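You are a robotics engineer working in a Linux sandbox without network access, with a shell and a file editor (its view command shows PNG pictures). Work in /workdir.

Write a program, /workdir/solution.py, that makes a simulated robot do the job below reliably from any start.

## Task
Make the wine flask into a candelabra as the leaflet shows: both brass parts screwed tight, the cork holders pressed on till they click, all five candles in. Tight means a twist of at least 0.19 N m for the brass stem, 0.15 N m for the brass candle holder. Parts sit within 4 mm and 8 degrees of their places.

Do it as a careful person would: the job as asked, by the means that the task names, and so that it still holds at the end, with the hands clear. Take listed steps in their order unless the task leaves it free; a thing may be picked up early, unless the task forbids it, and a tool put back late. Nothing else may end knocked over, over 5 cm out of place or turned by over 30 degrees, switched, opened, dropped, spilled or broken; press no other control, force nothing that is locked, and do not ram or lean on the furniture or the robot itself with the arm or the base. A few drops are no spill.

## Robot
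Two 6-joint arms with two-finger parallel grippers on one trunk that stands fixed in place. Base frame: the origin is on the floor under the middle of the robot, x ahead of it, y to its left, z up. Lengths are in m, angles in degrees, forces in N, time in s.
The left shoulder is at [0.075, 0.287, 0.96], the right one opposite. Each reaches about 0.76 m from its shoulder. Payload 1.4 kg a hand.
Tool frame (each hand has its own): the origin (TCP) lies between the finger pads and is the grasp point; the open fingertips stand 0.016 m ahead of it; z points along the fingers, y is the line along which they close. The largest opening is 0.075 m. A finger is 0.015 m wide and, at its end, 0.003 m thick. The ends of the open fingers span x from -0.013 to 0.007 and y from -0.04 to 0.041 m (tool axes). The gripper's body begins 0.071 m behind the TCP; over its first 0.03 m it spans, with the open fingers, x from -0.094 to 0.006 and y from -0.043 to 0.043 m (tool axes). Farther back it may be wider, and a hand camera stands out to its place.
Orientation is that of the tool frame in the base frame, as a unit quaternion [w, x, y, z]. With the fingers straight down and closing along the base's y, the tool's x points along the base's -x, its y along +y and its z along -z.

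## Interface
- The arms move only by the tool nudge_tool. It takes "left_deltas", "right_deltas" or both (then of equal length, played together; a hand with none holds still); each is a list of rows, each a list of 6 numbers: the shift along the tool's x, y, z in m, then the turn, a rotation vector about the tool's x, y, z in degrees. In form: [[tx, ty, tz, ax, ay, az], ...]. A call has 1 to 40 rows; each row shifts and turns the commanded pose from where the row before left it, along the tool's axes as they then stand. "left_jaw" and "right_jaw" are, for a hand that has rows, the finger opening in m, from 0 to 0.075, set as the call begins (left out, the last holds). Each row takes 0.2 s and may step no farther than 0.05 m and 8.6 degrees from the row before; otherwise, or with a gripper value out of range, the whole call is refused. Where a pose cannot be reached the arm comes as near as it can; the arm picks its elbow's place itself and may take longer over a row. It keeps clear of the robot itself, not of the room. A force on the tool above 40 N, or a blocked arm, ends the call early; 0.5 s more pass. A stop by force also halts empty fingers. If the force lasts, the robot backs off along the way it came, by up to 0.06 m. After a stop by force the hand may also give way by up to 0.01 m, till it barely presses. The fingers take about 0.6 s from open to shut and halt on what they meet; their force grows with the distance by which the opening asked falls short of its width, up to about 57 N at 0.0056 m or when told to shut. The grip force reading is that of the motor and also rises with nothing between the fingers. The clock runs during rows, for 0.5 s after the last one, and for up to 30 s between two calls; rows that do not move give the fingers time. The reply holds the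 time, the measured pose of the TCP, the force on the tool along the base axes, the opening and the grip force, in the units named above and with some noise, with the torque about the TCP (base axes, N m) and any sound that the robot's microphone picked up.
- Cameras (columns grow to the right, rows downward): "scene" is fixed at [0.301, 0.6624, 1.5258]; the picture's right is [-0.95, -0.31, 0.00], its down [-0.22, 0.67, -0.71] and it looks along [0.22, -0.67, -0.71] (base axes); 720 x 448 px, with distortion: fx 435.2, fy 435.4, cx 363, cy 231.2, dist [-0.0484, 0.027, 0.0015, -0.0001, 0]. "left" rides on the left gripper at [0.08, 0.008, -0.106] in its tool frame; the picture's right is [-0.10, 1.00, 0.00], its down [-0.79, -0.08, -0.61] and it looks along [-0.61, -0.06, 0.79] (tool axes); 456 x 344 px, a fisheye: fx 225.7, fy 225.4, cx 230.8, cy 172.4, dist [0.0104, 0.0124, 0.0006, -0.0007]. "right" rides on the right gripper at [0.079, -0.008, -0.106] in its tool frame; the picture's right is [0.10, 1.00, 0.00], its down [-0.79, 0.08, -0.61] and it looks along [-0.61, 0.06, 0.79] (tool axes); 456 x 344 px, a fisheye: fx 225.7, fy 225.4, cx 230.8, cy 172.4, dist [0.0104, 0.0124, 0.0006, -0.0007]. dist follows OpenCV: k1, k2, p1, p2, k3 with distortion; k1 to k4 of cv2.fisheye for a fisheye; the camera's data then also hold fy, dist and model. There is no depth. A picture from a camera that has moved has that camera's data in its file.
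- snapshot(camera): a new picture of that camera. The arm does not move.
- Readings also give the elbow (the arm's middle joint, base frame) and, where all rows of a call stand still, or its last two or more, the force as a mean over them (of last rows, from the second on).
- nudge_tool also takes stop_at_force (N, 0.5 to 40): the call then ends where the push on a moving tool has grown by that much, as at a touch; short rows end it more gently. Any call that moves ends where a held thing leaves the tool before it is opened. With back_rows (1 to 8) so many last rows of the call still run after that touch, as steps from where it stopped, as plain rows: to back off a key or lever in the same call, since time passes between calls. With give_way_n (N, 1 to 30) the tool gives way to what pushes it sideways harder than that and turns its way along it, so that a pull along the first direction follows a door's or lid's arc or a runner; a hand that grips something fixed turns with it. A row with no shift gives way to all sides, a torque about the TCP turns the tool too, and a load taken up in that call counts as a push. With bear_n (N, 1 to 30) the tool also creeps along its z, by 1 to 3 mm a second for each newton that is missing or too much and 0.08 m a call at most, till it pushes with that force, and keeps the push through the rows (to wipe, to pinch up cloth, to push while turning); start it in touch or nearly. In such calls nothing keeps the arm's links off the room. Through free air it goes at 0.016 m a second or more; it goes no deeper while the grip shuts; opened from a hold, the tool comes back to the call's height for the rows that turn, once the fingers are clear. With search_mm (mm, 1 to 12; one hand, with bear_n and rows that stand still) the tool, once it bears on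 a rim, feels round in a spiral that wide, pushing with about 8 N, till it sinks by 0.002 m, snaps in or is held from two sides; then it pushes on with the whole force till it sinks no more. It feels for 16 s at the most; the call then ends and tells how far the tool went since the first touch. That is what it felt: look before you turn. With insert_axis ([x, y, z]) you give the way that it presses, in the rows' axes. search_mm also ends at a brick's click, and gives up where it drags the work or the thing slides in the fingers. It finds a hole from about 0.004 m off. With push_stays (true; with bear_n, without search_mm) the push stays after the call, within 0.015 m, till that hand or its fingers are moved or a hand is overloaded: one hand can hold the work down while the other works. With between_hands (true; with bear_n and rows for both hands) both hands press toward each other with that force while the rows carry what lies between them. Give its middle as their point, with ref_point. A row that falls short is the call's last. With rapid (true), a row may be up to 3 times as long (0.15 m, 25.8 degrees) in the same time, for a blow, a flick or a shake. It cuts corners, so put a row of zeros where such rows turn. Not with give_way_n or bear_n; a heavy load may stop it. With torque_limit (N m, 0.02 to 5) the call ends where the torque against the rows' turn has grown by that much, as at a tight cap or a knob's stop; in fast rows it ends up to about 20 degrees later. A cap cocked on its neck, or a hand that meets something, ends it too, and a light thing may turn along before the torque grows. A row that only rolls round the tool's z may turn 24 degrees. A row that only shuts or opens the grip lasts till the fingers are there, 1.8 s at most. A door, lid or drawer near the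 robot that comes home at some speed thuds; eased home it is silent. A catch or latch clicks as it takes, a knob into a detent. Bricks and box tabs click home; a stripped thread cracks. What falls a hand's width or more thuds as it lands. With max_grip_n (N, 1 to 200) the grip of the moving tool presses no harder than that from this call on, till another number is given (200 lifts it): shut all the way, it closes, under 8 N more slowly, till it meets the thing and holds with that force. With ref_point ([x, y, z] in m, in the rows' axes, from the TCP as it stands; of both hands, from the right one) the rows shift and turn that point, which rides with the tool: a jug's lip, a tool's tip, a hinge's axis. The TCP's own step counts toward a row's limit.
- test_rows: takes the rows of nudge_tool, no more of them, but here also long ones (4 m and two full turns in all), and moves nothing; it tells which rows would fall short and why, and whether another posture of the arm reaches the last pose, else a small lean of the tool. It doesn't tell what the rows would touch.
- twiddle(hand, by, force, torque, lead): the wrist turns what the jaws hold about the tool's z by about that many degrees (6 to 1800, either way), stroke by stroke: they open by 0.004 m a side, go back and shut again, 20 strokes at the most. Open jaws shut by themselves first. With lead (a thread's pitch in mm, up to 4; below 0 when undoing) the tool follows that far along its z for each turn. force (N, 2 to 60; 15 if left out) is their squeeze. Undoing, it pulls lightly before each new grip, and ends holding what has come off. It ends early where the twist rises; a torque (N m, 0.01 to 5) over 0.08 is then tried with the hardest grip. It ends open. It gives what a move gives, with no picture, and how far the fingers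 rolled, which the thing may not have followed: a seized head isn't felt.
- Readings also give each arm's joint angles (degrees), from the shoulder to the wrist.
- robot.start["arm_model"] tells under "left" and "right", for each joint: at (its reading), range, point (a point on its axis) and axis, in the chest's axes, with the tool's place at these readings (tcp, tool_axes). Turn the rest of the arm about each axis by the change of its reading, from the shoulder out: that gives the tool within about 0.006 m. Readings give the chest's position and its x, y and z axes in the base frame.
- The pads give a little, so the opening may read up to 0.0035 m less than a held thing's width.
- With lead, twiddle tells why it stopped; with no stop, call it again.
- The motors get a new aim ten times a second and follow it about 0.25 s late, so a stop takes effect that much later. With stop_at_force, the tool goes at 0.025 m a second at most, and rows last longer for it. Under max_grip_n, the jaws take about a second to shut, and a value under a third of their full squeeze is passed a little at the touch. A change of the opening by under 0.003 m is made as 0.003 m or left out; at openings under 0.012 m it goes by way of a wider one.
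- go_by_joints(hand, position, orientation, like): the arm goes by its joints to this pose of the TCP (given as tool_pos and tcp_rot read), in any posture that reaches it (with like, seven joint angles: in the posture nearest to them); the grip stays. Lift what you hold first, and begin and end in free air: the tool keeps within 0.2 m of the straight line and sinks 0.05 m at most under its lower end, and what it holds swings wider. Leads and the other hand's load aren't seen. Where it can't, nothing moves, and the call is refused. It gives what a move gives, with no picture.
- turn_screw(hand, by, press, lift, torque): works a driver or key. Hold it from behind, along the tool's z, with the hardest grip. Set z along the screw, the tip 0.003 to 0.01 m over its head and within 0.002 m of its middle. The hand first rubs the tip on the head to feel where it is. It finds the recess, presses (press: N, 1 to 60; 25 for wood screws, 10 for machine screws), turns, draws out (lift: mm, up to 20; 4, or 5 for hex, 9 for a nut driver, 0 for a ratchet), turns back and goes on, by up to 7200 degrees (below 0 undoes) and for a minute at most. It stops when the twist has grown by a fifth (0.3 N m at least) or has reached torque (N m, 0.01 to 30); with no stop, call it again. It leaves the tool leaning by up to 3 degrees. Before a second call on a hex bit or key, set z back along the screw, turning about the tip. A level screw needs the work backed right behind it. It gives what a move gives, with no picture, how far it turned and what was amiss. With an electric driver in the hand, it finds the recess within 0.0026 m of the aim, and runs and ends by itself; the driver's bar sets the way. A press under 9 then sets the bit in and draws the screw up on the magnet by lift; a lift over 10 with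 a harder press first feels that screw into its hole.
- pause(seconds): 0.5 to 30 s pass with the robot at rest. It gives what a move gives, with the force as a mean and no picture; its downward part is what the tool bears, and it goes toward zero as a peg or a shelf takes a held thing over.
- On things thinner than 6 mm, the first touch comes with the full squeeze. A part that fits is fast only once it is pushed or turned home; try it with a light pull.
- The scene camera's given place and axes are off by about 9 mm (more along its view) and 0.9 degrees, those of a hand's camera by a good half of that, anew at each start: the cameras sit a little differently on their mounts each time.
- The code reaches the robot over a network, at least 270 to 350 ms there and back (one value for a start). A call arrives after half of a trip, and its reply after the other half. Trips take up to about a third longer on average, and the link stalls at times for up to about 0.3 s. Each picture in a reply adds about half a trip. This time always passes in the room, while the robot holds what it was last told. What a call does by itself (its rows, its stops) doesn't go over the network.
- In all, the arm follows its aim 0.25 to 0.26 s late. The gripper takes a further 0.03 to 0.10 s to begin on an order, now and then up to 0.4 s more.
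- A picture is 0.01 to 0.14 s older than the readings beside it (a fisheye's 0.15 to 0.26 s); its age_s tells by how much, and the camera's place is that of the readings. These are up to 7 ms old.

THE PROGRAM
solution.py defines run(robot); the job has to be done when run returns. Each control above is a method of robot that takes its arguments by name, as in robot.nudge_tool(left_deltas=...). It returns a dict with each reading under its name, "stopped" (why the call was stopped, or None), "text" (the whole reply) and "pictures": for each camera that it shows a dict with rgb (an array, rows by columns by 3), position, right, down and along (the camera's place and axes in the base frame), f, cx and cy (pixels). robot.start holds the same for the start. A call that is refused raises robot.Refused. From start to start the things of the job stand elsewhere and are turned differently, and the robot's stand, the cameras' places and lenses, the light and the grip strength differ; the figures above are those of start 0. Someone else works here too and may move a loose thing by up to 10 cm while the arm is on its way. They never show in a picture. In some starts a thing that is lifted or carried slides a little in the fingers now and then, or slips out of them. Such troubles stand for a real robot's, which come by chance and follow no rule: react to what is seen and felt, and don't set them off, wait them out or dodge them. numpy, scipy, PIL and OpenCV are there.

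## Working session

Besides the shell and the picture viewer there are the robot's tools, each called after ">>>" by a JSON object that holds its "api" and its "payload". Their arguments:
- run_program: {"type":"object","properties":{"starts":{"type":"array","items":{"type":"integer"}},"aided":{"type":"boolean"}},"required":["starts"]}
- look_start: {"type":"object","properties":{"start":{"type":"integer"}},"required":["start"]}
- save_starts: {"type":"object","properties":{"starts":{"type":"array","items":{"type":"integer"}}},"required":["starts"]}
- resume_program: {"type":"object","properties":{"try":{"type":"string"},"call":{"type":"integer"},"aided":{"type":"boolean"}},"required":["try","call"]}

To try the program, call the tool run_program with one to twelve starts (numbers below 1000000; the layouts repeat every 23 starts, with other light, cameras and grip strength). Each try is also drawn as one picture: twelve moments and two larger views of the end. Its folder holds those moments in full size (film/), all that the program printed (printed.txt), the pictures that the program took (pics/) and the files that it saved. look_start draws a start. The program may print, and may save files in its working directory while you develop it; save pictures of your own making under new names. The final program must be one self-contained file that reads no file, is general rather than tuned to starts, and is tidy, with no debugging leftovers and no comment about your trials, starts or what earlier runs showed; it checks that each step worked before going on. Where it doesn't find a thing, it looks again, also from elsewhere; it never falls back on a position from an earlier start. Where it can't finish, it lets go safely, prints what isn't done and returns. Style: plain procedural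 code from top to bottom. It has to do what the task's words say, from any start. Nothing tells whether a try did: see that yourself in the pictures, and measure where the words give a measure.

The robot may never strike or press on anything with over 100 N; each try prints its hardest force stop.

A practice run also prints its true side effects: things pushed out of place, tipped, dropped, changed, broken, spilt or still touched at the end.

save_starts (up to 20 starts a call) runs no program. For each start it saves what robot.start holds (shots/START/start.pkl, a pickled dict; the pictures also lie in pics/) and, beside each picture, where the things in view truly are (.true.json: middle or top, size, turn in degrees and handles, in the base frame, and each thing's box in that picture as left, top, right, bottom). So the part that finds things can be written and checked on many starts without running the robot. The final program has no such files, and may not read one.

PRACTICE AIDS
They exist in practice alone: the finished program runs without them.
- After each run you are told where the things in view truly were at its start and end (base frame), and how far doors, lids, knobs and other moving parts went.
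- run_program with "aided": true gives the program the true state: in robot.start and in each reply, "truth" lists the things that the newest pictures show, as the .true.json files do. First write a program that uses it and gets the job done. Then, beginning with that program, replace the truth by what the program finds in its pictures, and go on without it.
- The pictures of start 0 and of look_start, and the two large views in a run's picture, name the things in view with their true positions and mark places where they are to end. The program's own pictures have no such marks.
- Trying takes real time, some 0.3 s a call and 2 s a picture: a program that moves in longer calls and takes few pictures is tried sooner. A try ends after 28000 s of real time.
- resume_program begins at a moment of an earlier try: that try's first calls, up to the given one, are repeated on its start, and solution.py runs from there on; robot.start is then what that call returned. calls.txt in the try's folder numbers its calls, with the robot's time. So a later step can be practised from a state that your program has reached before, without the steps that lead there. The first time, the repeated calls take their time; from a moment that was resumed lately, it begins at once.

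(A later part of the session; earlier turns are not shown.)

```bash
cd /workdir && cat src/c_shapes.py src/d_scene.py
```

```text
# ---------------------------------------------------------------- shapes

STEP = 1.0                                  # spacing of the points along an edge
FACETS = level(np.arange(24) * 15.0)


def along(a, b):
    """Evenly spaced points between a and b."""
    count = int(norm(b - a) / STEP) + 1
    return a + np.outer((np.arange(count) + 0.5) / count, b - a)


def lathe(*profile, x=0.0, sign=1, rims=(0, -1)):
    """Convex pieces turned about an upright axis from (radius, height) pairs; sign -1 makes a hollow."""
    profile = np.array(profile, float)
    pieces = []
    for (r0, z0), (r1, z1) in zip(profile, profile[1:]):
        slope = (r1 - r0) / (z1 - z0)
        walls = np.c_[FACETS - slope * UP, slope * z0 - 0.99 * r0 - x * FACETS[:, 0]]
        sides = along(np.array([x, r0, z0, slope]), np.array([x, r1, z1, slope]))
        pieces.append(dict(sign=[sign], planes=[np.r_[walls, [[0, 0, -1, z0], [0, 0, 1, -z1]]]], sides=sides,
                           bounds=[[x, 0, (z0 + z1) / 2, 0, 0, (z1 - z0) / 2, max(r0, r1)]]))
    for r, z in profile[list(rims)]:
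        out = level(np.linspace(0, 360, int(2 * np.pi * r / STEP), endpoint=False))
        pieces.append(dict(edges=np.c_[r * out + [x, 0, z], np.cross(UP, out)]))
    return pieces


def loft(*sections, sign=1):
    """Convex pieces between level rectangles, each given as (z, x0, x1, y0, y1)."""
    rings = np.array([[(x0, y0, z), (x1, y0, z), (x1, y1, z), (x0, y1, z)] for z, x0, x1, y0, y1 in sections], float)
    lines = [(ring[k - 1], ring[k]) for ring in rings[[0, -1]] for k in range(4)]
    pieces = []
    for lower, upper in zip(rings, rings[1:]):
        corners = np.r_[lower, upper]
        lines += zip(lower, upper)
        pieces.append(dict(sign=[sign], planes=[np.resize(ConvexHull(corners).equations, (26, 4))],
                           bounds=[np.r_[corners.min(0) + corners.max(0), np.ptp(corners, axis=0), 0] / 2]))
    return pieces + [dict(edges=along(np.r_[a, unit(b - a)], np.r_[b, unit(b - a)])) for a, b in lines]


def drum(radius, z0, z1, **options):
    return lathe((radius, z0), (radius, z1), **options)


def bore(radius, z0, z1, **options):
    return drum(radius, z0, z1, sign=-1, **options)


def block(length, width, z0, z1, sign=1):
    return loft(*[(z, -length / 2, length / 2, -width / 2, width / 2) for z in (z0, z1)], sign=sign)


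def shape(pieces, colour=None, coloured_from=-np.inf):
    """Joins pieces. The colour is given by the lowest and highest hue, saturation and brightness."""
    empty = dict(sign=np.zeros(0), planes=np.zeros((0, 26, 4)), bounds=np.zeros((0, 7)),
                 edges=np.zeros((0, 6)), sides=np.zeros((0, 4)))
    joined = {key: np.concatenate([none] + [piece.get(key, none) for piece in pieces]) for key, none in empty.items()}
    bounds = joined['bounds'] = joined['bounds'][joined['sign'] > 0]
    half = bounds[:, 3:6] + bounds[:, 6:] * [1, 1, 0]
    low, high = (bounds[:, :3] - half).min(0), (bounds[:, :3] + half).max(0)
    points = np.random.default_rng(0).uniform(np.maximum(low, [-np.inf, -np.inf, coloured_from]), high, (600, 3))
    inside = ((joined['planes'] @ np.c_[points, np.ones(600)].T).max(1) < -2).any(0)
    return dict(joined, colour=colour, core=points[inside][:40], middle=(low + high) / 2, size=high - low)


def fingers(opening):
    sections = np.array(FINGER) + [0, 0, 0, opening / 2, opening / 2]
    return shape(loft(*sections) + loft(*sections * [1, 1, 1, -1, -1]), ((-90, 0, 0), (270, 1, 0.55)))


def wooden_arm(notch, web, colour):
    pegs = drum(3, 14, 26.4, x=PEG) + drum(3, 14, 26.4, x=-PEG)
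    return shape(block(200, 18, 0, 14) + block(18.4, 18, *notch, sign=-1) + bore(3.45, *web) + pegs, colour)


FINGER = (-60, -97, 7, 2, 23), (-46, -78, 7, 1.5, 20), (-9, -30, 7, 0, 5.5), (16, -5, 7, 0, 2)
PALM = shape(loft((-200, -75, -14, -30, 30), (-100, -75, -14, -30, 30), (-90, -105, 8, -55, 55), (-58, -105, 8, -55, 55)))
PEG = 86.0
SLOTS = np.arange(-2, 3) * 36.0
BRASS = (36, 0.55, 0.1), (75, 1, 9)
WOOD = (25, 0.3, 0.35), (58, 0.7, 9)
CANDLE = lathe((6.5, 0), (6.5, 71), (1.5, 79), rims=(0,))
SHAPES = {
    'flask': shape(lathe((50, 0), (53, 10), (59, 28), (63, 48), (64, 62), (62, 80), (58.5, 96), rims=(0,))
                   + lathe((53.5, 96), (45, 110), (34, 123), (24, 136), (17, 151), (14, 163), (13.5, 176), rims=(0,))
                   + drum(16, 176, 182, rims=()) + drum(13, 182, 200, rims=(1,)) + bore(8.5, 182, 200, rims=(1,)),
                   ((70, 0.12, 0.08), (160, 0.7, 0.5)), coloured_from=105),
    'stem': shape(drum(18, 0, 22) + bore(14.5, 0, 16, rims=(0,)) + drum(3, 22, 82, rims=(1,)), BRASS),
    'pan': shape(drum(29, 0, 10.4) + bore(27.6, 2.5, 10.4, rims=(0,)) + drum(9, 2.5, 10.4, rims=(1,))
                 + bore(3.3, 0, 10.4), ((5, 0.45, 0.2), (27, 1, 9))),
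    'dark': wooden_arm((7, 14), (0, 7), ((0, 0.2, 0.12), (50, 0.7, 0.8))),
    'pale': wooden_arm((0, 7), (7, 14), WOOD),
    'bead': shape(lathe((10.4, 0), (13, 6), (13, 18), (10.4, 24)) + bore(3.4, 0, 24), ((-35, 0.25, 0.1), (10, 1, 1))),
    'dish': shape(drum(22, 0, 9) + bore(20.4, 2, 9, rims=(0,)) + bore(3.4, 0, 2, rims=(1,)),
                  ((-90, 0, 0.45), (270, 0.11, 9))),
    'holder': shape(drum(14, 0, 28) + bore(7.2, 12, 28, rims=(1,)), BRASS),
    'cork': shape(drum(12, 0, 28) + bore(7.2, 12, 28, rims=(1,)), ((20, 0.3, 0.15), (60, 0.8, 9))),
    'red': shape(CANDLE, ((-25, 0.35, 0.1), (15, 1, 9))),
    'white': shape(CANDLE, ((-90, 0, 0.4), (270, 0.17, 9))),
    'rack': shape(block(190, 36, 0, 22), WOOD),
}


# ---------------------------------------------------------------- what is where: a Kalman filter over arms and things

THINGS = []
ERROR_SPREAD = np.r_[[1.2, 1.2, 1.2, 2.5, 2.5, 3], [0, .05, .12, .2, .25, .2], [.3] * 6, [5, 3, 3], [.4, .4]]
ERROR_MEAN = np.r_[[0] * 6, [0, .05, 0, .4, .6, .1], [.25, .35, .9, .5, .25, 0], [0, 0, 0], [0, 0]]
PLAY = np.array([0.15, 0.15, 0.15, 0.2, 0.2, 0.2])          # what a joint may be off by from one pose to the next
ON_TABLE = np.array([1, 1, 0.005, 0.01, 0.01, 0.4])         # how a thing that stands on the table may be off


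def begin_scene(pictures):
    JOB['spread'] = np.diag(np.tile(np.r_[ERROR_SPREAD, PLAY], 2) ** 2)
    for number, hand in enumerate(HANDS):
        arm, picture = ARM[hand], pictures[hand]
        arm.update(at=slice(29 * number, 29 * number + 29), errors=np.r_[ERROR_MEAN, np.zeros(6)], looked=joints(hand))
        p, R = forward(hand, arm['read'])
        axes = Rotation.from_matrix(np.c_[picture['right'], picture['down'], picture['along']]).as_matrix()
        mount = (np.array(picture['position']) * 1000 - p) @ R, R.T @ axes
        arm['camera'] = place(dict(kind='camera'), hand, *mount, [4, 4, 4, 0.5, 0.5, 0.5])
        for kind, form in (('fingers', fingers(arm['opening'])), ('palm', PALM)):
            arm[kind] = place(dict(kind=kind, form=form), hand, np.zeros(3), np.eye(3), np.zeros(6))


def place(thing, parent, p, R, spread):
    """Sets a thing's pose on its parent (None, a hand or a thing), and how far off it may be."""
    if 'at' not in thing:
        thing['at'] = slice(len(JOB['spread']), len(JOB['spread']) + 6)
        JOB['spread'] = np.pad(JOB['spread'], (0, 6))
    thing.update(parent=parent, p=np.array(p, float), R=R)
    JOB['spread'][thing['at']] = JOB['spread'][:, thing['at']] = 0
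    loosen(thing, spread)
    return thing


def loosen(thing, spread):
    JOB['spread'][thing['at'], thing['at']] += np.diag(np.square(spread))


def pose(node):
    if node is None:
        return np.zeros(3), np.eye(3)
    if isinstance(node, str):
        return tool(node)
    p, R = pose(node['parent'])
    return p + R @ node['p'], R @ node['R']


def spot(node, point):
    p, R = pose(node)
    return p + R @ np.asarray(point, float)


def middle(thing):
    return spot(thing, thing['form']['middle'])


def root(thing):
    """The hand or the thing on the table that carries this thing."""
    return thing if isinstance(thing, str) or thing['parent'] is None else root(thing['parent'])


def every(*kinds):
    return [thing for thing in THINGS if thing['kind'] in kinds]


def forget(thing):
    THINGS[:] = [other for other in THINGS if other is not thing and other['parent'] is not thing]


def sensitivity(node, point):
    """How a point that rides on the node shifts, and how the node turns, with each unknown."""
    J = np.zeros((6, len(JOB['spread'])))
    while isinstance(node, dict):
        R = pose(node['parent'])[1]
        J[:, node['at']] = np.block([[R, np.cross(R.T, point - pose(node)[0]).T], [np.zeros((3, 3)), R]])
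        node = node['parent']
    if node:
        p, R = true_pose(node, joints(node), ARM[node]['errors'] + np.r_[np.zeros((1, 29)), 0.01 * np.eye(29)])
        p = p + R @ ((point - p[0]) @ R[0])
        J[:, ARM[node]['at']] = np.c_[p[1:] - p[0], turn_vector(R[1:] @ R[0].T)].T / 0.01
    return J


def learn(J, spread, weight, pull):
    """Kalman update from a fit with these normal equations; spread is what was expected of the fit."""
    gain = JOB['spread'] @ J.T @ np.linalg.inv(np.eye(len(J)) + weight @ spread)
    change = gain @ pull
    JOB['spread'] -= gain @ weight @ J @ JOB['spread']
    JOB['spread'] = (JOB['spread'] + JOB['spread'].T) / 2
    for arm in ARM.values():
        arm['errors'] = arm['errors'] + change[arm['at']]
    for thing in THINGS + [arm['camera'] for arm in ARM.values()]:
        thing['p'] = thing['p'] + change[thing['at']][:3]
        thing['R'] = turn(change[thing['at']][3:]) @ thing['R']


def allow_for_play():
    """The farther an arm has gone since the last picture, the less is known of its joints' play."""
    for hand, arm in ARM.items():
        kept = np.exp(-norm(joints(hand) - arm['looked']) / 25 - 0.3 * arm.pop('moved', 0))
        play_at = np.arange(29)[23:] + arm['at'].start
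        arm['errors'][23:] *= kept
        JOB['spread'][play_at] *= kept
        JOB['spread'][:, play_at] *= kept
        loosen(arm, np.sqrt(1 - kept ** 2) * np.r_[0.01 * ERROR_SPREAD, PLAY])
        arm['looked'] = joints(hand)
        arm['fingers']['form'] = fingers(arm['opening'])
```

```bash
cd /workdir && cat src/e_vision.py src/f_survey.py
```

```text
# ---------------------------------------------------------------- matching shapes to pictures

def develop(hand, raw):
    """Prepares a hand camera's picture: its edges by direction, its colours and its rays."""
    rgb = np.asarray(raw['rgb'], np.float32)
    picture = dict(hand=hand, camera=ARM[hand]['camera'], focal=np.array([raw['f'], raw['fy']]),
                   centre=np.array([raw['cx'], raw['cy']]), bend=np.r_[1, raw['dist']][::-1])
    tone = np.log(cv2.GaussianBlur(rgb, (0, 0), 0.6) + 30)
    tone = picture['tone'] = 1.5 * tone - 0.9 * tone.mean(2, keepdims=True)
    dx, dy = (cv2.Scharr(tone, -1, *order, scale=1 / 32) for order in ((1, 0), (0, 1)))
    across = np.array([((c * dx + s * dy) ** 2).sum(2) for c, s, _ in level(np.arange(8) * 22.5).astype(np.float32)])
    picture['edges'] = across / (across + 3 * np.roll(across, 4, 0) + 0.04 ** 2)
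    pixels = np.stack(np.meshgrid(np.arange(rgb.shape[1]), np.arange(rgb.shape[0])), -1)
    flat = (pixels - picture['centre']) / picture['focal']
    angles = np.linspace(0, 1.5, 200)
    angle = np.interp(norm(flat), angles * np.polyval(picture['bend'], angles ** 2), angles)[..., None]
    picture['rays'] = np.concatenate([unit(flat) * np.sin(angle), np.cos(angle)], -1)
    picture['framed'] = framed(picture, pixels)
    smooth = cv2.GaussianBlur(rgb, (0, 0), 0.8) + 1
    hsv = cv2.cvtColor(smooth, cv2.COLOR_RGB2HSV)
    green = cv2.inRange(hsv, (130, 0.15, 50), (175, 0.35, 256)) > 0
    if green.sum() > 2000:
        ARM[hand]['white'] = np.median(smooth[green], 0) / [0.78, 1, 0.89]
    hsv = cv2.cvtColor(smooth / np.float32(ARM[hand].get('white', 140)), cv2.COLOR_RGB2HSV)
    hsv[..., 0] = wrap(hsv[..., 0] - 90) + 90
    picture['hsv'] = hsv
    return picture


def coloured(picture, colour):
    return cv2.inRange(picture['hsv'], *np.array(colour, float)) > 0


def framed(picture, pixels):
    size = picture['tone'].shape[1::-1]
    return ((pixels > 2) & (pixels < np.subtract(size, 3))).all(-1) & (norm(pixels - picture['centre']) < 245)


def project(picture, eye, points):
    v = (points - eye[0]) @ eye[1]
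    angle = np.arctan2(norm(v[..., :2]), v[..., 2])[..., None]
    return picture['centre'] + picture['focal'] * unit(v[..., :2]) * angle * np.polyval(picture['bend'], angle ** 2)


def behind(form, p, R, eye, points):
    """Which points are hidden from the eye by a shape at this pose."""
    start, ray = (eye - p) @ R, (points - eye) @ R
    share = np.clip(ray @ (form['middle'] - start) / norm(ray) ** 2, 0, 1)
    near = norm(start + share[:, None] * ray - form['middle']) < norm(form['size']) / 2
    if near.any():
        rate = form['planes'][..., :3] @ ray[near].T + 1e-9
        cut = -(form['planes'] @ np.r_[start, 1])[..., None] / rate
        through = np.where(rate > 0, cut, 1).min(1).clip(0, 1) - np.where(rate < 0, cut, 0).max(1).clip(0, 1)
        near[near] = form['sign'] @ through.clip(0) * norm(ray[near]) > 0.7
    return near


def blockers(*but):
    things = THINGS + [arm[part] for arm in ARM.values() for part in ('fingers', 'palm')]
    return [(thing['form'], *pose(thing)) for thing in things if all(thing is not other for other in but)]


def in_sight(picture, eye, points, solids):
    clear = framed(picture, project(picture, eye, points))
    for solid in solids:
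        clear[clear] = ~behind(*solid, eye[0], points[clear])
    return clear


def outline(form, p, R, eye):
    """Points and directions of the edges and silhouettes that a shape shows to the eye."""
    local = (eye - p) @ R
    stride = max(1, round(norm(local - form['middle']) / 100 / STEP))
    x, r, z, slope = form['sides'][::stride].T
    cosine = (r + slope * (local[2] - z)) / np.hypot(local[0] - x, local[1])
    rows = [form['edges'][::stride]]
    for side in (-1, 1):
        out = level(np.degrees(np.arctan2(local[1], local[0] - x) + side * np.arccos(cosine.clip(-1, 1))))
        rows.append(np.c_[r[:, None] * out + np.c_[x, 0 * x, z], slope[:, None] * out + UP][abs(cosine) < 1])
    rows = np.concatenate(rows)
    rows = rows[~behind(form, np.zeros(3), np.eye(3), local, rows[:, :3])]
    return p + rows[:, :3] @ R.T, rows[:, 3:] @ R.T


def nearest_edges(picture, pixels, normals, reach):
    """How far along each normal the picture has an edge, and how clear that edge is."""
    steps = np.arange(-reach - 1, reach + 1.1, 0.5)
    sideways = np.array([-1, 0, 1])[:, None, None, None] * (normals[:, None, ::-1] * [1, -1])
    places = (pixels[:, None] + steps[:, None] * normals[:, None] + sideways).astype(np.float32)
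    profile = np.mean([cv2.remap(picture['tone'], at, None, cv2.INTER_CUBIC, borderMode=cv2.BORDER_REPLICATE)
                       for at in places], 0)
    slope = norm(profile[:, 2:] - profile[:, :-2])
    before, here, after = slope[:, :-2], slope[:, 1:-1], slope[:, 2:]
    peak = here * ((here >= before) & (here > after))
    offset = steps[2:-2] + 0.25 * (after - before) / np.maximum(2 * here - before - after, 1e-6) * (peak > 0)
    best = np.arange(len(pixels)), (np.sqrt(peak) * np.exp(-(offset / reach) ** 2)).argmax(1)
    return offset[best], peak[best] ** 2 / (peak[best] ** 2 + 0.03 ** 2)


def vote(picture, form, pixels, normals, core, spread):
    """The shift in the picture at which the outline meets most edges and the core most of its colour."""
    reach = np.minimum(3 * np.sqrt(np.diag(spread)) + 1, 50).astype(int)
    shifts = np.mgrid[-reach[0]:reach[0] + 1, -reach[1]:reach[1] + 1].reshape(2, -1).T
    last = np.subtract(picture['tone'].shape[1::-1], 1)
    stride = len(pixels) // 120 + 1
    x, y = (pixels[::stride].round().astype(int) + shifts[:, None]).clip(0, last).T
    votes = picture['edges'][(heading(normals[::stride].T) / 22.5).round().astype(int)[:, None] % 8, y, x].mean(0)
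    if form['colour'] and len(core):
        x, y = (core.round().astype(int) + shifts[:, None]).clip(0, last).T
        votes += 0.3 * coloured(picture, form['colour'])[y, x].mean(0)
    return shifts[(votes - 0.008 * (shifts @ np.linalg.inv(spread) * shifts).sum(1)).argmax()]


def match(picture, form, p, R, spread, solids, focus=None):
    """Fits a shape to the picture, from a pose that may be off by spread (shift and turn about its middle)."""
    eye = pose(picture['camera'])
    centre = p + R @ form['middle']
    grain = norm(centre - eye[0]) / picture['focal'][0]
    spread = np.pad(spread, (0, 1)) + np.diag([0.15 * grain] * 3 + [20 * grain / form['size'].max()] * 3 + [0.35]) ** 2
    change = np.zeros(7)
    for reach in (0, 5, 3, 2, 1.5, 1.5):
        axes = turn(change[3:6]) @ R
        origin = centre + change[:3] - axes @ form['middle']
        points, directions = outline(form, origin, axes, eye[0])
        clear = in_sight(picture, eye, points, solids)
        shown = clear.mean()
        if focus is not None:
            clear &= norm(points - focus) < 60
        if clear.sum() < 10:
            return dict(score=0, colour=0, shown=0)
        points, directions = points[clear], directions[clear]
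        pixels = project(picture, eye, points)
        by_shift = (project(picture, eye, points[:, None] + 0.1 * np.eye(3)) - pixels[:, None]) / 0.1
        by_turn = np.radians(np.cross((points - centre - change[:3])[..., None], by_shift, axis=1))
        motion = np.concatenate([by_shift, by_turn], 1)
        normals = unit(np.vecmat(directions, by_shift))[:, ::-1] * [1, -1]
        core = origin + form['core'] @ axes.T
        core = project(picture, eye, core[in_sight(picture, eye, core, solids)])
        if not reach:
            mean = np.pad(motion.mean(0), ((0, 1), (0, 0)))
            expected = mean.T @ spread @ mean + 0.1 * np.eye(2)
            change = spread @ mean @ np.linalg.solve(expected, vote(picture, form, pixels, normals, core, expected))
            continue
        outward = np.sign(((pixels - project(picture, eye, centre + change[:3])) * normals).sum(1))
        J = np.c_[np.matvec(motion, normals), outward]
        offset, clarity = nearest_edges(picture, pixels, normals, reach)
        weights = clarity / (1 + (offset / (0.4 * reach)) ** 2) / (0.6 ** 2 + len(J) / 400)
        weight, pull = J.T * weights @ J, J.T * weights @ (offset + J @ change)
        change = spread @ np.linalg.solve(np.eye(7) + weight @ spread, pull)
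    x, y = pixels.round().astype(int).T
    aligned = picture['edges'][(heading(normals.T) / 22.5).round().astype(int) % 8, y, x]
    x, y = core.round().astype(int).T
    return dict(points=points, normals=normals, J=J, weights=weights, change=change, p=origin, R=axes, spread=spread, weight=weight, pull=pull, shown=shown, pixels=pixels,
                score=np.mean(np.sqrt(clarity * aligned) * np.exp(-offset ** 2)), core=core, offset=offset,
                colour=coloured(picture, form['colour'])[y, x].mean() if form['colour'] and len(core) else 1,
                surprise=change @ np.linalg.solve(spread, change))


def track(picture, thing, focus=None, least=0.4):
    """Looks for a known thing where it is expected, and learns from the fit if that is good."""
    centre = middle(thing)
    J = sensitivity(thing, centre) - sensitivity(picture['camera'], centre)
    fit = match(picture, thing['form'], *pose(thing), J @ JOB['spread'] @ J.T, blockers(thing), focus)
    fit['kind'] = thing['kind']
    fit['good'] = fit['shown'] > 0.3 and fit['score'] > least and fit['surprise'] < 30
    fit['good'] &= thing['parent'] is not None or fit['colour'] > 0.3
    if fit['good']:
        learn(np.pad(J, ((0, 1), (0, 0))), fit['spread'], fit['weight'], fit['pull'])
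    note(picture, thing, fit)
    return fit


# ---------------------------------------------------------------- finding the things on the table

KIT = {'flask': 1, 'rack': 1, 'pale': 1, 'dark': 1, 'stem': 1, 'pan': 1, 'bead': 1, 'holder': 1, 'cork': 4, 'dish': 5}
TABLE_GREEN = (125, 0.14, 0.3), (178, 0.36, 9)
PAPER = (-90, 0, 0.4), (270, 0.13, 9)
CELL = 5
GRID = np.stack(np.mgrid[100:900:CELL, -700:650:CELL, TABLE:TABLE + 1], -1)[:, :, 0]


def ground(picture, height=0.0):
    """Where each pixel's ray comes down to this height over the table."""
    eye, axes = pose(picture['camera'])
    rays = picture['rays'] @ axes.T
    return eye + rays * (TABLE + height - eye[2]) / np.minimum(rays[..., 2:], -0.01)


def unexplained(picture):
    """The pixels that look at the work area and show no known thing."""
    points = ground(picture)[::2, ::2]
    clear = (points >= GRID[0, 0] - 1).all(-1) & (points <= GRID[-1, -1] + 1).all(-1)
    clear[clear] = in_sight(picture, pose(picture['camera']), points[clear], blockers())
    return cv2.erode(cv2.resize(np.uint8(clear), picture['tone'].shape[1::-1]), np.ones((3, 3))) > 0


def resting(kind, points):
    """The poses in which a part may rest so as to cover these points."""
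    form, centre = SHAPES[kind], np.r_[points.mean(0)[:2], TABLE]
    if kind == 'stem':
        ways = spin(2, np.arange(0, 360, 20)) @ spin(1, 90)
        return [(centre + form['size'][0] / 2 * UP - R @ form['core'].mean(0), R) for R in ways]
    yaw = heading(np.linalg.eigh(np.cov(points[:, :2].T))[1][:, 1])
    return [(centre, spin(2, yaw))]


def candidates(picture, kind, clear):
    """Fits of one kind of part to the patches of its colour that the table surrounds."""
    form, solids, eye = SHAPES[kind], blockers(), pose(picture['camera'])[0]
    table = coloured(picture, TABLE_GREEN)
    patches = cv2.morphologyEx(np.uint8(coloured(picture, form['colour']) & clear), cv2.MORPH_OPEN, np.ones((2, 2)))
    count, labels = cv2.connectedComponents(cv2.morphologyEx(patches, cv2.MORPH_CLOSE, np.ones((4, 4))))
    places = ground(picture, form['core'][:, 2].mean())
    spread = np.diag((ON_TABLE * (12 + form['size'].max() / 25)) ** 2 + np.array([0, 0, 8, 2, 2, 0]) ** 2)
    for label in range(1, count):
        points = places[labels == label]
        extent = norm(np.ptp(points, axis=0)) / form['size'][0]
        if len(points) < 30 or not 0.5 < extent < 4 or norm(points.mean(0) - eye) > 560:
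            continue
        fit = max((match(picture, form, p, R, spread, solids) for p, R in resting(kind, points)),
                  key=lambda fit: fit['score'] * (fit['shown'] > 0.7))
        if fit['shown'] > 0.7:
            hull = cv2.fillConvexPoly(np.zeros_like(patches), cv2.convexHull(np.int32(fit['pixels'])), 1)
            ring = (cv2.dilate(hull, np.ones((13, 13))) > cv2.dilate(hull, np.ones((7, 7)))) & clear
            fit['around'] = table[ring].sum() / (ring.sum() + 1)
            fit['kind'] = kind
            note(picture, None, fit)
            if fit['score'] > 0.5 and fit['colour'] > 0.5 and fit['around'] > 0.45:
                yield fit


def add(kind, parent, p, R, spread):
    THINGS.append(place(dict(kind=kind, form=SHAPES[kind], belief=0.0), parent, p, R, spread))
    return THINGS[-1]


def settle(kind, p, R):
    """The nearest pose in which a part rests on the table, standing or lying."""
    if R[2, 2] > 0.7:
        return np.r_[p[:2], TABLE], turn_onto(R[:, 2], UP) @ R
    return np.r_[p[:2], TABLE + SHAPES[kind]['size'][1] / 2], turn_onto(R[:, 2], level(heading(R[:, 2]))) @ R


def discover(picture):
    """Adds the parts that the picture shows and that aren't known yet: first those that hide others."""
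    eye = pose(picture['camera'])[0]
    for kinds in (('flask',), ('rack', 'pale', 'dark'), ('stem', 'pan', 'bead', 'holder', 'cork', 'dish')):
        clear = unexplained(picture)
        fits = [fit for kind in kinds for fit in candidates(picture, kind, clear)]
        for fit in sorted(fits, key=lambda fit: 0.01 * fit['surprise'] - fit['score'] - 0.3 * fit['colour']):
            p, R = settle(fit['kind'], fit['p'], fit['R'])
            p = eye + (fit['p'] - eye) * (p - eye)[2] / (fit['p'] - eye)[2]
            if clearance(p + SHAPES[fit['kind']]['core'] @ R.T, THINGS).min() > 2:
                thing = add(fit['kind'], None, p, R, ON_TABLE * 4)
                J = sensitivity(picture['camera'], p) * (ON_TABLE > 0.1)[:, None]
                J[:, thing['at']] += np.eye(6)
                JOB['spread'][thing['at']] = J @ JOB['spread']
                JOB['spread'][:, thing['at']] = JOB['spread'] @ J.T
                if not track(picture, thing)['good']:
                    forget(thing)
                elif fit['kind'] == 'rack':
                    for x in SLOTS:
                        add('red', thing, [x, 0, 5], np.eye(3), [0.7, 0.7, 0.3, 1.5, 1.5, 0])
                thing['belief'] = fit['score']


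def clearance(points, things):
    """About how far each point is from the nearest of these things."""
    least = np.full(points.shape[:-1], 100.0)
    for thing in things:
        form, (p, R) = thing['form'], pose(thing)
        local = (points - p) @ R
        near = (abs(local - form['middle']) < form['size'] / 2 + 80).all(-1)
        beyond = abs(local[near][:, None] - form['bounds'][:, :3]) - form['bounds'][:, 3:6]
        aside = norm(beyond[..., :2].clip(0)) - form['bounds'][:, 6]
        least[near] = np.minimum(least[near], np.hypot(aside.clip(0), beyond[..., 2].clip(0)).min(1, initial=100))
    return least


def chart(picture):
    """Counts for each cell of the table's plane how often it was seen, seen bare, and seen as paper."""
    pixels = project(picture, pose(picture['camera']), GRID).astype(np.float32)
    layers = np.dstack([picture['framed'], coloured(picture, TABLE_GREEN), coloured(picture, PAPER)])
    layers = np.float32(layers & unexplained(picture)[..., None])
    JOB['chart'] = JOB.get('chart', 0) + cv2.remap(layers, pixels, None, cv2.INTER_NEAREST)


def study(picture):
    """Takes in all that a picture of the table shows."""
    allow_for_play()
    track(picture, ARM[picture['hand']]['fingers'], least=0.3)
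    for kind in KIT:
        for thing in every(kind):
            if thing['parent'] is None:
                fit = track(picture, thing)
                thing['belief'] += fit['score'] if fit['good'] else -0.5 * (fit['shown'] > 0.8)
                if thing['belief'] < 0:
                    forget(thing)
    discover(picture)
    chart(picture)
```

```bash
cd /workdir && cat tools/nv.py tools/s1.py tools/fitfinger.py src/z_dev.py exp/t7.py
```

```text
import sys,pickle,glob,time,numpy as np,cv2,types,copy
sys.path.insert(0,'/workdir/tools')
from sheet import sheet,rundir
np.set_printoptions(precision=2,suppress=True,linewidth=200)
NOTES=[]
def note(picture,thing,fit): NOTES.append((picture,thing,fit))
def say(*a): print(*a)
def tag(*a): pass
def keep(): pass
for f in sorted(glob.glob('/workdir/src/[a-y]_*.py')): exec(compile(open(f).read(),f,'exec'))
def log(run): return pickle.load(open(rundir(run)+'/log.pkl','rb'))
def pictures(L): return [(t,c,cam,p,r) for t,c,r in L[1:] for cam,p in r.get('pictures',{}).items()]
def setarm(c):
    for h in HANDS:
        a=c['arm'][h]
        if 'read' in ARM[h] and abs(ARM[h]['read']-a['read']).max()>0.02: ARM[h]['moved']=True
        ARM[h].update(read=a['read'].copy(),command=a['command'].copy(),opening=float(a['opening']))
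def begin(L):
    THINGS.clear();JOB.clear();NOTES.clear()
    for h in HANDS: ARM[h]=dict(errors=np.zeros(29),friction=FRICTION.copy(),load=0.,held=None)
    take_readings(L[0][2])
    for h in HANDS: ARM[h]['command']=ARM[h]['read'].copy()
    begin_scene(L[0][2]['pictures'])
def draw(rgb,fits,sc=2,crop=None,g=0.8):
    im=cv2.resize((255*(rgb/255)**g).astype(np.uint8),None,fx=sc,fy=sc,interpolation=cv2.INTER_CUBIC)
    for f in fits:
        if 'pixels' not in f: continue
        col=(0,0,255) if f.get('good') else (255,0,0) if 'good' in f else (255,255,0)
        u=(f['pixels']+.5)*sc-.5
        for x,y in u.round().astype(int): im[y,x]=col
        x,y=u.mean(0).astype(int);cv2.putText(im,'%s %.0f %.0f'%(f['kind'],100*f['score'],100*f['colour']),(int(x)-30,int(u[:,1].min())-3),0,.4,col)
    return im if crop is None else im[int(crop[1]*sc):int(crop[3]*sc),int(crop[0]*sc):int(crop[2]*sc)]
NAMES={'copper drip pan':'pan','wooden bead':'bead','dark arm':'dark','pale arm':'pale','tin drip dish':'dish','red candle':'red','white candle':'white','brass stem':'stem','brass candle holder':'holder','cork candle holder':'cork'}
def truths(L):
    T={}
    for t,c,r in L:
        for x in r.get('truth') or []:
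            if x['name'] in NAMES: T[(NAMES[x['name']],)+tuple(x['centre'])]=x
    return [(k[0],np.array(k[1:])*1e3,x) for k,x in T.items()]
def replay(run,order=None):
    L=log(run);begin(L);P=[x for x in pictures(L) if x[2]!='scene'];out=[]
    for k in order or [4,3,0,1,2,5,6,11,10,7,8,9,12,13]:
        t,c,h,p,r=P[k];setarm(c);pic=develop(h,p);pic['rgb']=p['rgb'];pic['c']=c;study(pic);pic['eye']=pose(pic['camera']);out.append(pic)
    return L,out
from scipy.spatial import cKDTree
def shape_jac(fit,eye,forms,d):
    """d(normal offset)/d(theta) from pairs of perturbed forms"""
    cols=[];X=fit['points'];Jt=fit['J'][:,:3]
    P0,D0=outline(forms[0],fit['p'],fit['R'],eye);D=unit(D0[cKDTree(P0).query(X)[1]])
    for pair in forms[1:]:
        v=[]
        for f in pair:
            P,Dn=outline(f,fit['p'],fit['R'],eye);Dn=unit(Dn);dd,i=cKDTree(np.c_[P,6*Dn]).query(np.c_[X,6*D]);e=P[i]-X;t=unit(Dn[i]+D);e-=t*(e*t).sum(1)[:,None]
            v.append(np.where(norm(e)<3*d,(e*Jt).sum(1),0))
        cols.append((v[0]-v[1])/(2*d))
    return np.array(cols).T
def variants(f,th,d): return [f(th)]+[(f(th+d*e),f(th-d*e)) for e in np.eye(len(th))]
from nv import *
t0=time.time();L,P=replay(sys.argv[1]);print(time.time()-t0)
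T=truths(L)
for t in THINGS:
    c=middle(t);k,p,x=min(T,key=lambda a:norm(a[1]-c));print(t['kind'],c.round(),'%.1f'%t['belief'],k if norm(p-c)<30 else '',(c-p).round(1) if norm(p-c)<30 else '')
sel=eval(sys.argv[2])
sheet([draw(P[k]['rgb'],[f for p,t,f in NOTES if p is P[k] and t is not None]) for k in sel],2)
for h in HANDS: print(ARM[h]['errors'],ARM[h]['camera']['p'])
from nv import *
import nv
def sect(t): return ((-60,t[0],t[1],t[2],t[3]),(t[4],t[5],t[6],t[7],t[8]),(t[9],t[10],t[11],t[12],t[13]),(16,t[14],7,0,t[15]))
th0=np.array([-97,7,2,23,-47,-78,7,1.5,20.5,-9,-30,7,0,5.5,-5,2.]);sg=np.array([10,3,1,3,4,10,3,1,3,4,8,2,.3,2,3,1.]);th=th0.copy()
def form(t,o): nv.FINGER=sect(t);return fingers(o)
D=[]
for s in range(12):
    L=log('28_%d'%s);begin(L);P=pictures(L)
    for h,ks in (('left',(0,1,2,4)),('right',(7,8,9,10))):
        pics=[]
        for k in ks:
            pic=develop(h,P[k][3]);pic['camera']=dict(parent=None,p=ARM[h]['camera']['p'],R=ARM[h]['camera']['R']);pic['o']=round(float(P[k][1]['arm'][h]['opening']));pic['rgb']=P[k][3]['rgb'];del pic['rays'];pic['edges']=pic['edges'].astype(np.float16);pics.append(pic)
        D.append(dict(pics=pics,x=np.zeros(6),h=h))
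S0=np.diag([4,4,4,.5,.5,.5])**2
for it in range(7):
    F={o:variants(lambda t:form(t,o),th,.4) for o in {p['o'] for d in D for p in d['pics']}}
    H=np.diag(sg**-2.);g=(th0-th)/sg**2;sc=[];back=[]
    for d in D:
        A=np.zeros((22,22));b=np.zeros(22);A[:6,:6]=np.linalg.inv(S0);b[:6]=-A[:6,:6]@d['x']
        for pic in d['pics']:
            f=F[pic['o']][0];R=turn(d['x'][3:]);p=d['x'][:3]+f['middle']-R@f['middle']
            fit=match(pic,f,p,R,S0*(1 if it<3 else .05),[(PALM,p,R)]);pic['fit']=dict(fit,kind='');sc.append(fit['score'])
            J=np.c_[fit['J'][:,:6],shape_jac(fit,pic['camera']['p'],F[pic['o']],.4)]
            cur=np.r_[fit['p']+fit['R']@f['middle']-p-R@f['middle'],turn_vector(fit['R']@R.T)]
            A+=J.T*fit['weights']@J;b+=J.T*fit['weights']@(fit['offset']+J[:,:6]@cur)
        Ai=np.linalg.inv(A[:6,:6]);H+=A[6:,6:]-A[6:,:6]@Ai@A[:6,6:];g+=b[6:]-A[6:,:6]@Ai@b[:6];back.append((Ai,A,b))
    dt=np.linalg.solve(H+np.diag(sg**-2.)*10,g);th+=dt
    for d,(Ai,A,b) in zip(D,back): d['x']+=Ai@(b[:6]-A[:6,6:]@dt)
    print(it,np.mean(sc).round(3),np.min(sc).round(2))
print(np.array(sect(th)).round(1).tolist());X=np.array([d['x'] for d in D]);print(X[::2].mean(0),X[1::2].mean(0),X.std(0),abs(X).max(0))
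sheet([draw(p['rgb'],[p['fit']],2,(80,110,420,290),.6) for d in D[:2] for p in d['pics'][:2]],2)


# ================================================================ development harness
import pickle as _pickle, time as _time, traceback as _tb, types as _types
np.set_printoptions(precision=2, suppress=True, linewidth=200)
_LOG = []
_OUT = []
_DEV = dict(tag='', calls=0, truth={})


def tag(t):
    _DEV['tag'] = t


def say(*a):
    _OUT.append('[%d|%d] ' % (_DEV['calls'], _DEV.get('pics', 0)) + ' '.join(('%.2f' % x if isinstance(x, float) else str(x)) for x in a))


def keep():
    job = {k: v for k, v in JOB.items() if k != 'robot'}
    _DEV.setdefault('kept', {})[_DEV['calls']] = _pickle.dumps((ARM, job))


def restore(folder, call):
    arm, job = _pickle.loads(_pickle.load(open('/workdir/runs/%s/kept.pkl' % folder, 'rb'))[call])
    ARM.update(arm)
    JOB.update(job)
    _DEV['calls'] = call


_run = run


def run(robot):
    proxy = _types.SimpleNamespace(start=robot.start, Refused=robot.Refused)
    _LOG.append(('start', {}, robot.start))

    def wrapped(name):
        def call(**k):
            r = getattr(robot, name)(**k)
            _DEV['calls'] += 1
            if name == 'snapshot':
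                _DEV['pics'] = _DEV.get('pics', 0) + 1
            if r.get('truth'):
                _DEV['truth'] = r['truth']
            state = {h: {key: np.copy(a.get(key, a['read'])) for key in ('command', 'read', 'errors', 'opening')} for h, a in ARM.items()}
            _LOG.append((name[:4] + ' ' + _DEV['tag'], dict(args=k, arm=state, call=_DEV['calls']), r))
            extra = [x for x in r.get('text', '').split('\n') if not x.startswith(('t:', 'left_', 'right_', 'chest', 'left joints', 'right joints'))]
            if extra and name != 'snapshot':
                say('TEXT', extra)
            return r
        return call
    for name in ('nudge_tool', 'snapshot', 'pause', 'test_rows', 'twiddle', 'go_by_joints'):
        setattr(proxy, name, wrapped(name))
    t0 = _time.time()
    try:
        _run(proxy)
    except Exception:
        say(_tb.format_exc())
        print('EXC', _tb.format_exc()[-300:])
    finally:
        say('real', _time.time() - t0, 'cpu', _time.process_time())
        _pickle.dump(_LOG, open('log.pkl', 'wb'))
        _pickle.dump(_DEV.get('kept', {}), open('kept.pkl', 'wb'))
        open('say.txt', 'w').write('\n'.join(_OUT) + '\n')
VIEWS=[(300,400,0,0,75),(450,400,10,25,0),(370,300,45,20,40),(370,240,-25,12,0),(300,120,0,3,75),(430,120,10,27,0),(430,110,-75,33,30)]
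def run(robot):
    begin_arms(robot)
    for h in HANDS:
        p,R=tool(h)
        if p[2]<990: go(h,np.r_[p[:2],1010],attitude(0,10))
        go(h,[240,-400*SIDE[h],1030],attitude(0,20))
    for h in HANDS:
        s=-SIDE[h]
        for x,y,ya,p,o in VIEWS:
            go(h,[x,s*y,1005],attitude(s*ya,p),jaw=o,still=4);snap(h)
        go(h,[240,400*s,1030],attitude(0,20))
    snap('scene')
```

```bash
cd /workdir && cat exp/t0.py && cat tools/sheet.py && cat exp/t5.py exp/t6.py
```

```text
CAL0={'left':[-0.94,0.23,-1.04,-1.04,-2.19,0.38, 0,.07,.03,.39,.5,0, .26,.42,.98,.62,.05,-.04, -10.05,1.54,.19,.24,-.74, -3.42,.79,-.55,-.18,0,-.04],
 'right':[.33,.28,.75,-2.87,.9,-4.96, 0,.07,-.21,.43,.77,.29, .22,.31,.87,.41,.47,.02, -12.22,1.58,1.17,-.28,-1.01, 2.07,-4.52,-6.23,-.05,.09,.03]}
def setup(robot,folder=None,call=None):
    begin_arms(robot)
    for h in HANDS: ARM[h]['errors']=np.array(CAL0[h])
def A(*a): return np.array(a,float)
def go(h,p,R,**k):
    q,m=aim(h,np.array(p,float),R); assert m>1,(h,p,q,m)
    play(h,[q+bearing(h,q)+0.5*np.sign(q-joints(h))*FRICTION],**k)
def st(h,t=''):
    p,R=tool(h);z=R[:,2]
    say(t,h[0],p.round(1),'pitch %.1f'%np.degrees(np.arccos(-z[2])),'yaw %.1f'%(heading(R[:,1])-90),'ytilt %.1f'%np.degrees(R[2,1]),'lag',lag(h).round(1),'op',ARM[h]['opening'],ARM[h]['grip'])
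def snap(c,t='',*names):
    tag(t);r=JOB['robot'].snapshot(camera=c)
    for n in names: 
        for x in tr(n): say('   T',n,np.array(x['centre'])*1e3,x['yaw'],x['tilt'],x['foot_top_z'])
    return r
def tr(n):
    T=_DEV['truth'];T=T['things'] if isinstance(T,dict) else T
    return [x for x in T if n in x['name']]
def watch(h,target,yaw,dist=200,pitch=70,dz=10):
    R=attitude(yaw,pitch);c=np.array(target,float)-dist*level(yaw)+dz*UP
    go(h,c-R@A(80,0,-106),R,still=3)
def radial(h,c): return heading(np.array(c[:2])-SHOULDER[h][:2])
def to(h,c,R,G=(0,0,0),step=8,fine=True,rise=1.0):
    G=np.array(G,float);glide(h,c-R@G,R,step=step)
    if fine: trim(h,G,c,rise=rise,tolerance=1.0)
def pick(h,c,R,G,w,force=25,up=70):
    G=np.array(G,float);go(h,c-R@G+up*UP,R,jaw=min(75,w+22));to(h,c+12*UP,R,G,rise=4);to(h,c,R,G,step=3);st(h,'at');grip(h,0,force);st(h,'got');to(h,c+up*UP,R,G,fine=False)
def put(h,c,R,G,w,up=70):
    G=np.array(G,float);go(h,c-R@G+up*UP,R);to(h,c+8*UP,R,G,rise=4);to(h,c,R,G,step=3,fine=False);grip(h,min(75,w+15));to(h,c+up*UP,R,G,fine=False)
def held(h,name):
    snap(h,name);p,R=tool(h);x=min(tr(name),key=lambda x:norm(np.array(x['centre'])*1e3-p));G=(np.array(x['centre'])*1e3-p)@R
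    say('  held',name,G,np.array(x['centre'])*1e3,'yaw',x['yaw'],'tilt',x['tilt']);return G
def twist(h,G,way=-1):
    q=joints(h);p,R=forward(h,q+np.r_[np.zeros((1,6)),0.01*np.eye(6)])
    J=jacobian(h,q,G);J[:3]*=0.0573
    v=np.linalg.solve(J,[0,0,0,0,0,way]);tau=(lag(h)-bearing(h,q)-FRICTION*np.tanh(v*20))*STIFFNESS
    Pm=np.diag([3,3,6,.1,.1,1.])**2;N=np.diag(FRICTION*STIFFNESS*[.4,.6,.6,.5,.2,.15])**2
    return Pm@J@np.linalg.solve(J.T@Pm@J+N,tau)
def swing(h,c,G,P,y1,step=6):
    y0=wrap(heading(tool(h)[1][:,1])-90)
    Q=[aim(h,c-attitude(y,P)@G,attitude(y,P)) for y in np.linspace(y0,y1,int(abs(y1-y0)/step)+2)[1:]];assert min(m for q,m in Q)>1
    follow(h,[q for q,m in Q])
def dip(h,G,dz):
    q=joints(h);J=jacobian(h,q,G);n=int(abs(dz)/1.5)+2
    follow(h,[q+np.eye(6)[1]*dz/J[2,1]*s for s in np.linspace(0,1,n)[1:]])
def pt(h,G): p,R=tool(h);return p+R@G
def where(h,name,c):
    snap(h,name);x=min(tr(name),key=lambda x:norm(np.array(x['centre'][:2])*1e3-c[:2]));return np.array(x['centre'])*1e3,x['yaw']
def fetch(h,name,c,R,G,w,force=25,up=70,off=(0,0)):
    G=np.array(G,float)
    for k in range(3):
        go(h,c-R@G+45*UP,R,jaw=min(75,w+22));n=np.r_[where(h,name,c)[0][:2]+off,c[2]];d=norm(n-c);c=n
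        if d<10: break
    to(h,c+12*UP,R,G,rise=4);to(h,c,R,G,step=3);grip(h,0,force);st(h,'got');assert ARM[h]['opening']>2;to(h,c+up*UP,R,G,fine=False)
def rub(h,G,top,deep,a0,a1,p5=4,p4=9,n=34):
    q=joints(h);J=jacobian(h,q,G);d=(top-deep-pt(h,G)[2])/J[2,1];c0=ARM[h]['command'].copy();Q=[]
    c=c0.copy();c[3:5]=q[3:5];c[1]=q[1]+ARM[h]['friction'][1]+d
    c[3]+=-1.0*np.degrees(J[2,3])/1000/STIFFNESS[3]
    Q=[c0+(c-c0)*s for s in (.5,.8,1)]
    for k in range(n):
        a=a0+(a1-a0)*k/n;x=c.copy()
        x[4]+=(FRICTION[4]+a/norm(J[:2,4]))*np.cos(2*np.pi*k/p5);x[3]+=(1.1*FRICTION[3]+a/norm(J[:2,3]))*np.cos(2*np.pi*k/p4);Q.append(x)
    play(h,Q+[c])
def trials(h,G,R,top,plans,n=6,r=1.3):
    for name,f in plans:
        for k in range(n):
            to(h,top+3*UP+r*level(360/n*k+20),R,G,step=3,rise=1.5);a=pt(h,G)
            f();b=pt(h,G);say(name,(a-top).round(1),(b-top).round(1),lag(h).round(1),'IN' if b[2]<top[2]-2 else '')
            fr=ARM[h]['friction'].copy();dip(h,G,top[2]+7-b[2]);ARM[h]['friction']=fr
def feel(h,G,top,a5=3.,a4=1.,p5=4,p4=6,feed=2.5,n=12,sink=5):
    q=joints(h);J=jacobian(h,q,G);c=ARM[h]['command'].copy();c[3:5]=q[3:5];out=-unit(J[:2,3]);tr_=[]
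    down=np.eye(6)[1]/-J[2,1];c[1]=q[1]+0.8*FRICTION[1];c+=down*(pt(h,G)[2]-top[2])
    k=np.arange(1,n+1);W=np.zeros((n,6))
    W[:,4]=(FRICTION[4]+a5/norm(J[:2,4]))*np.cos(2*np.pi*k/p5);W[:,3]=(FRICTION[3]+a4/norm(J[:2,3]))*np.sin(2*np.pi*k/p4);W[-1]=0
    for b in range(6):
        play(h,c+W+np.outer(k/n,feed*down),still=0);c+=feed*down;d=pt(h,G)-top;tr_.append('(%.1f %.1f %.1f|%.1f)'%(d[:2]@out,np.cross(np.r_[out,0],d)[2],d[2],lag(h)[1]))
        if d[2]<-sink and d[:2]@out<3: say('   IN',*tr_);return True
        if d[:2]@out>3: break
    say('   --',*tr_);return False
def trials(h,G,R,top,plans,offs=((-3,0),(-2,1),(-2,-1),(-1,0),(0,1),(0,-1))):
    f0=unit(R[:,2]*[1,1,0])
    for kw in plans:
        say(kw)
        for r,l in offs:
            to(h,top+3*UP+r*f0+l*R[:,1],R,G,step=3,rise=1.5);a=pt(h,G)-top
            feel(h,G,top,**kw);_OUT[-1]+=' from %.1f %.1f'%(a@f0,a@R[:,1])
            fr=ARM[h]['friction'].copy();dip(h,G,top[2]+5-pt(h,G)[2]);ARM[h]['friction']=fr
def thread(h,name,R,top,half,seat,w,sink=4,rel=True,**kw):
    f0=level(radial(h,top));G=held(h,name)-half*UP@R
    for k in range(7):
        to(h,top+10*UP,R,G,rise=3);G=held(h,name)-half*UP@R
        to(h,top+4*UP,R,G,step=3,rise=2)
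        if feel(h,G,top,sink=sink,**kw): break
        dip(h,G,8)
    else: raise RuntimeError('no')
    a=pt(h,G);fr=ARM[h]['friction'].copy()
    if a[2]>seat+2: to(h,np.r_[a[:2],seat+1],R,G,step=3,fine=False)
    ARM[h]['friction']=fr;say('  down',pt(h,G)-top,lag(h).round(1))
    if rel:
        grip(h,w+12);snap(h,'on');x=min(tr(name),key=lambda x:norm(np.array(x['centre'])*1e3-top));say('  ON',x['centre'],x['yaw'],x['tilt'],x['foot_top_z'])
        to(h,np.r_[a[:2],top[2]+12],R,G,fine=False)
    return G
def feel2(h,G,top,a5=3.,bias=1.2,feed=1.2,knock=0.0,n=12,sink=3,start=-2.5):
    q=joints(h);J=jacobian(h,q,G)[:3];c=ARM[h]['command'].copy();tr_=[]
    side=J[:,4]-J[:,3]*J[2,4]/J[2,3];out=np.cross(unit(side),UP);out*=-np.sign(out@J[:,3])
    k=np.arange(1,n+1);W=np.zeros((n,6))
    W[:,4]=(FRICTION[4]+a5/norm(side))*np.sin(2*np.pi*k/4);W[:,3]=-a5/norm(side)*np.sin(2*np.pi*k/4)*J[2,4]/J[2,3]
    W[:,1]=-knock*(1-k%2)
    c[4]=q[4];c[3]=q[3]+(top[2]-pt(h,G)[2])/J[2,3]+FRICTION[3]+bias
    c[1]=q[1]+1.0*FRICTION[1];down=np.eye(6)[1]/-J[2,1]
    for b in range(22):
        q2=joints(h)[1]
        play(h,c+W+np.outer(k/n,feed*down),still=0);c+=feed*down;d=pt(h,G)-top
        tr_.append('(%.1f %.1f %.1f|%.1f %.1f %.1f)'%(d@out,d@unit(side),d[2],c[1]-joints(h)[1],lag(h)[3],(joints(h)[1]-q2)*-J[2,1]))
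        c[3]=joints(h)[3]+FRICTION[3]+bias
        if d[2]<-sink: say('   IN',*tr_);return True
        if d@out>3: break
    say('   --',*tr_);return False
def trials2(h,G,R,top,plans,offs=((0,0),(0,1.5))):
    f0=level(radial(h,top));s0=np.cross(UP,f0)
    for kw in plans:
        say(kw)
        for r,l in offs:
            to(h,top+3*UP+r*f0+l*s0,R,G,step=3,rise=1.5);a=pt(h,G)-top
            feel2(h,G,top,**kw);_OUT[-1]+=' from %.1f %.1f %.1f'%(a@f0,a@s0,a[2])
            fr=ARM[h]['friction'].copy();to(h,np.r_[pt(h,G)[:2],top[2]+8],R,G,step=3,fine=False);ARM[h]['friction']=fr
import sys,glob,pickle,numpy as np,cv2
def lastrun(): return sorted(glob.glob('/workdir/runs/*'))[-1]
def rundir(a):
    a=str(a);n,_,st=a.partition('_')
    n=lastrun().split('/')[-1][:3] if n in('-','') else n
    return sorted(glob.glob(f'/workdir/runs/{int(n):03d}_start{st or "*"}')+glob.glob(f'/workdir/runs/{int(n):03d}_start{st}_*'))[0]
def pics(d):
    L=pickle.load(open(d+'/log.pkl','rb'))
    return [(t,c,p) for t,_,r in L[1:] for c,p in r.get('pictures',{}).items()]
def sheet(ims,cols,out='/workdir/v/a.png'):
    H=max(i.shape[0] for i in ims);W=max(i.shape[1] for i in ims)
    A=np.zeros((H*((len(ims)+cols-1)//cols),W*cols,3),np.uint8)
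    for k,i in enumerate(ims): A[k//cols*H:k//cols*H+i.shape[0],k%cols*W:k%cols*W+i.shape[1]]=i
    cv2.imwrite(out,A[:,:,::-1])
if __name__=='__main__':
    P=pics(rundir(sys.argv[1]));sel=eval(sys.argv[2]) if sys.argv[2]!='all' else range(len(P));sc=float(sys.argv[3]);cols=int(sys.argv[4])
    crop=eval(sys.argv[5]) if len(sys.argv)>5 else None
    ims=[]
    for k in sel:
        t,c,p=P[k];im=np.array(p['rgb'])
        if crop: im=im[crop[1]:crop[3],crop[0]:crop[2]]
        elif c=='scene' and any(P[j][1]!='scene' for j in sel): im=cv2.resize(im,(456,284),interpolation=cv2.INTER_AREA)
        im=cv2.resize(im,None,fx=sc,fy=sc,interpolation=cv2.INTER_CUBIC if sc>1 else cv2.INTER_AREA)
        cv2.putText(im,f'{k} {c} {t[5:]}',(3,12),0,0.45,(255,255,0),1);ims.append(im)
    sheet(ims,cols);print(len(P))
def run(robot):
    _DEV['calls']=231;setup(robot)
    h='right';R=attitude(41,39.5);G=A(8.43,.64,15.08)+A(0,0,-5)@R;top=A(409,-.3,1006)
    to(h,A(409,0,948),R,G,step=3,fine=False);say(pt(h,G),lag(h));grip(h,72);snap('left','','pan');to(h,top+15*UP,R,G,fine=False)
    go('left',[330,230,1000],attitude(-20,35));watch(h,[409,0,1000],41,dist=300,pitch=65,dz=15)
    h='left';G=A(0,0,10);c=A(676,232,764)-86*level(75)
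    go(h,[560,200,900],attitude(-14,40))
    fetch(h,'dark',c,attitude(-14,40),G,6,200,off=-86*level(75)[:2]);held(h,'dark')
    go(h,[500,230,900],attitude(-50,40));put(h,A(416,276,764),attitude(-102,40),G,6);keep()
    P=35
    for name,yb,seat in (('dark',-90,956),('pale',0,956)):
        go(h,[430,280,900],attitude(-13,P));c,ya=where(h,name,A(480,280,0));ya=wrap(ya,180);off=-27*level(ya)
        fetch(h,name,np.r_[c[:2],752]+off,attitude(ya,P),A(0,0,8),14,200,off=off[:2],up=120)
        go(h,[400,200,1045],attitude(-30,P));R=attitude(yb,P);go(h,top+40*UP-27*level(yb),R);keep()
        thread(h,name,R,top,13.2,seat,18);snap('right');keep()
    for name,c,half,w,seat,g in (('bead',A(400,209,753),12,26,970,6),('dish',A(522,201,749.5),4.5,44,994,11)):
        go(h,[400,200,1045],attitude(-30,P));G=A(0,0,g)
        fetch(h,name,c,attitude(radial(h,c),P),G,w,40,up=120)
        go(h,[400,200,1045],attitude(-30,P));R=attitude(-41,P);go(h,top+40*UP,R);keep()
        thread(h,name,R,top,half,seat,w);snap('right');keep()
def run(robot):
    JOB['robot']=robot;restore('026_start0',840);P=42
    h='right';go(h,[380,-260,1000],attitude(10,P));G=A(0,0,6);c=A(503,-257,760);R=attitude(15,P)
    go(h,c-R@G+45*UP,R,jaw=50);to(h,c+12*UP,R,G,rise=4);to(h,c,R,G,step=3);grip(h,0);p,R=tool(h);G=(A(503,-257,740)-p)@R;G[1]=0;say(G);snap(h)
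    to(h,c+120*UP,R,G,fine=False)
    go(h,[400,-200,1050],attitude(20,P));top=A(491.5,-3,982.4);R=attitude(radial(h,top),P);go(h,top+50*UP,R);keep()
    for r,l in ((0,0),(1.5,0),(-1.5,0),(0,2),(0,-2),(1.5,2),(1.5,-2)):
        to(h,top+10*UP,R,G,rise=3)
        to(h,top+4*UP+r*level(radial(h,top))+l*R[:,1],R,G,step=3,rise=2);snap(h);snap('left')
        if feel(h,G,top,sink=2): break
        dip(h,G,8)
    JOB['G']=G;keep();snap(h);snap('left')
    q0=joints(h)
    for F in range(2,30,2):
        ARM[h]['load']=-F;q=aim(h,pt(h,G)-2*UP-R@G,R)[0];v=np.linalg.solve(jacobian(h,q,G),[0,0,-1,0,0,0])
        play(h,[q+bearing(h,q)+FRICTION*np.tanh(v*30)],still=2)
        snap('left');x=tr('pale')[0];d=pt(h,G)-top;say(F,d,lag(h),x['centre'],x['tilt'])
        if x['tilt']>1 or d[2]<-13: break
    ARM[h]['load']=0;play(h,[joints(h)],still=2);snap(h);grip(h,60);snap(h);snap('left','','pale');keep()
```

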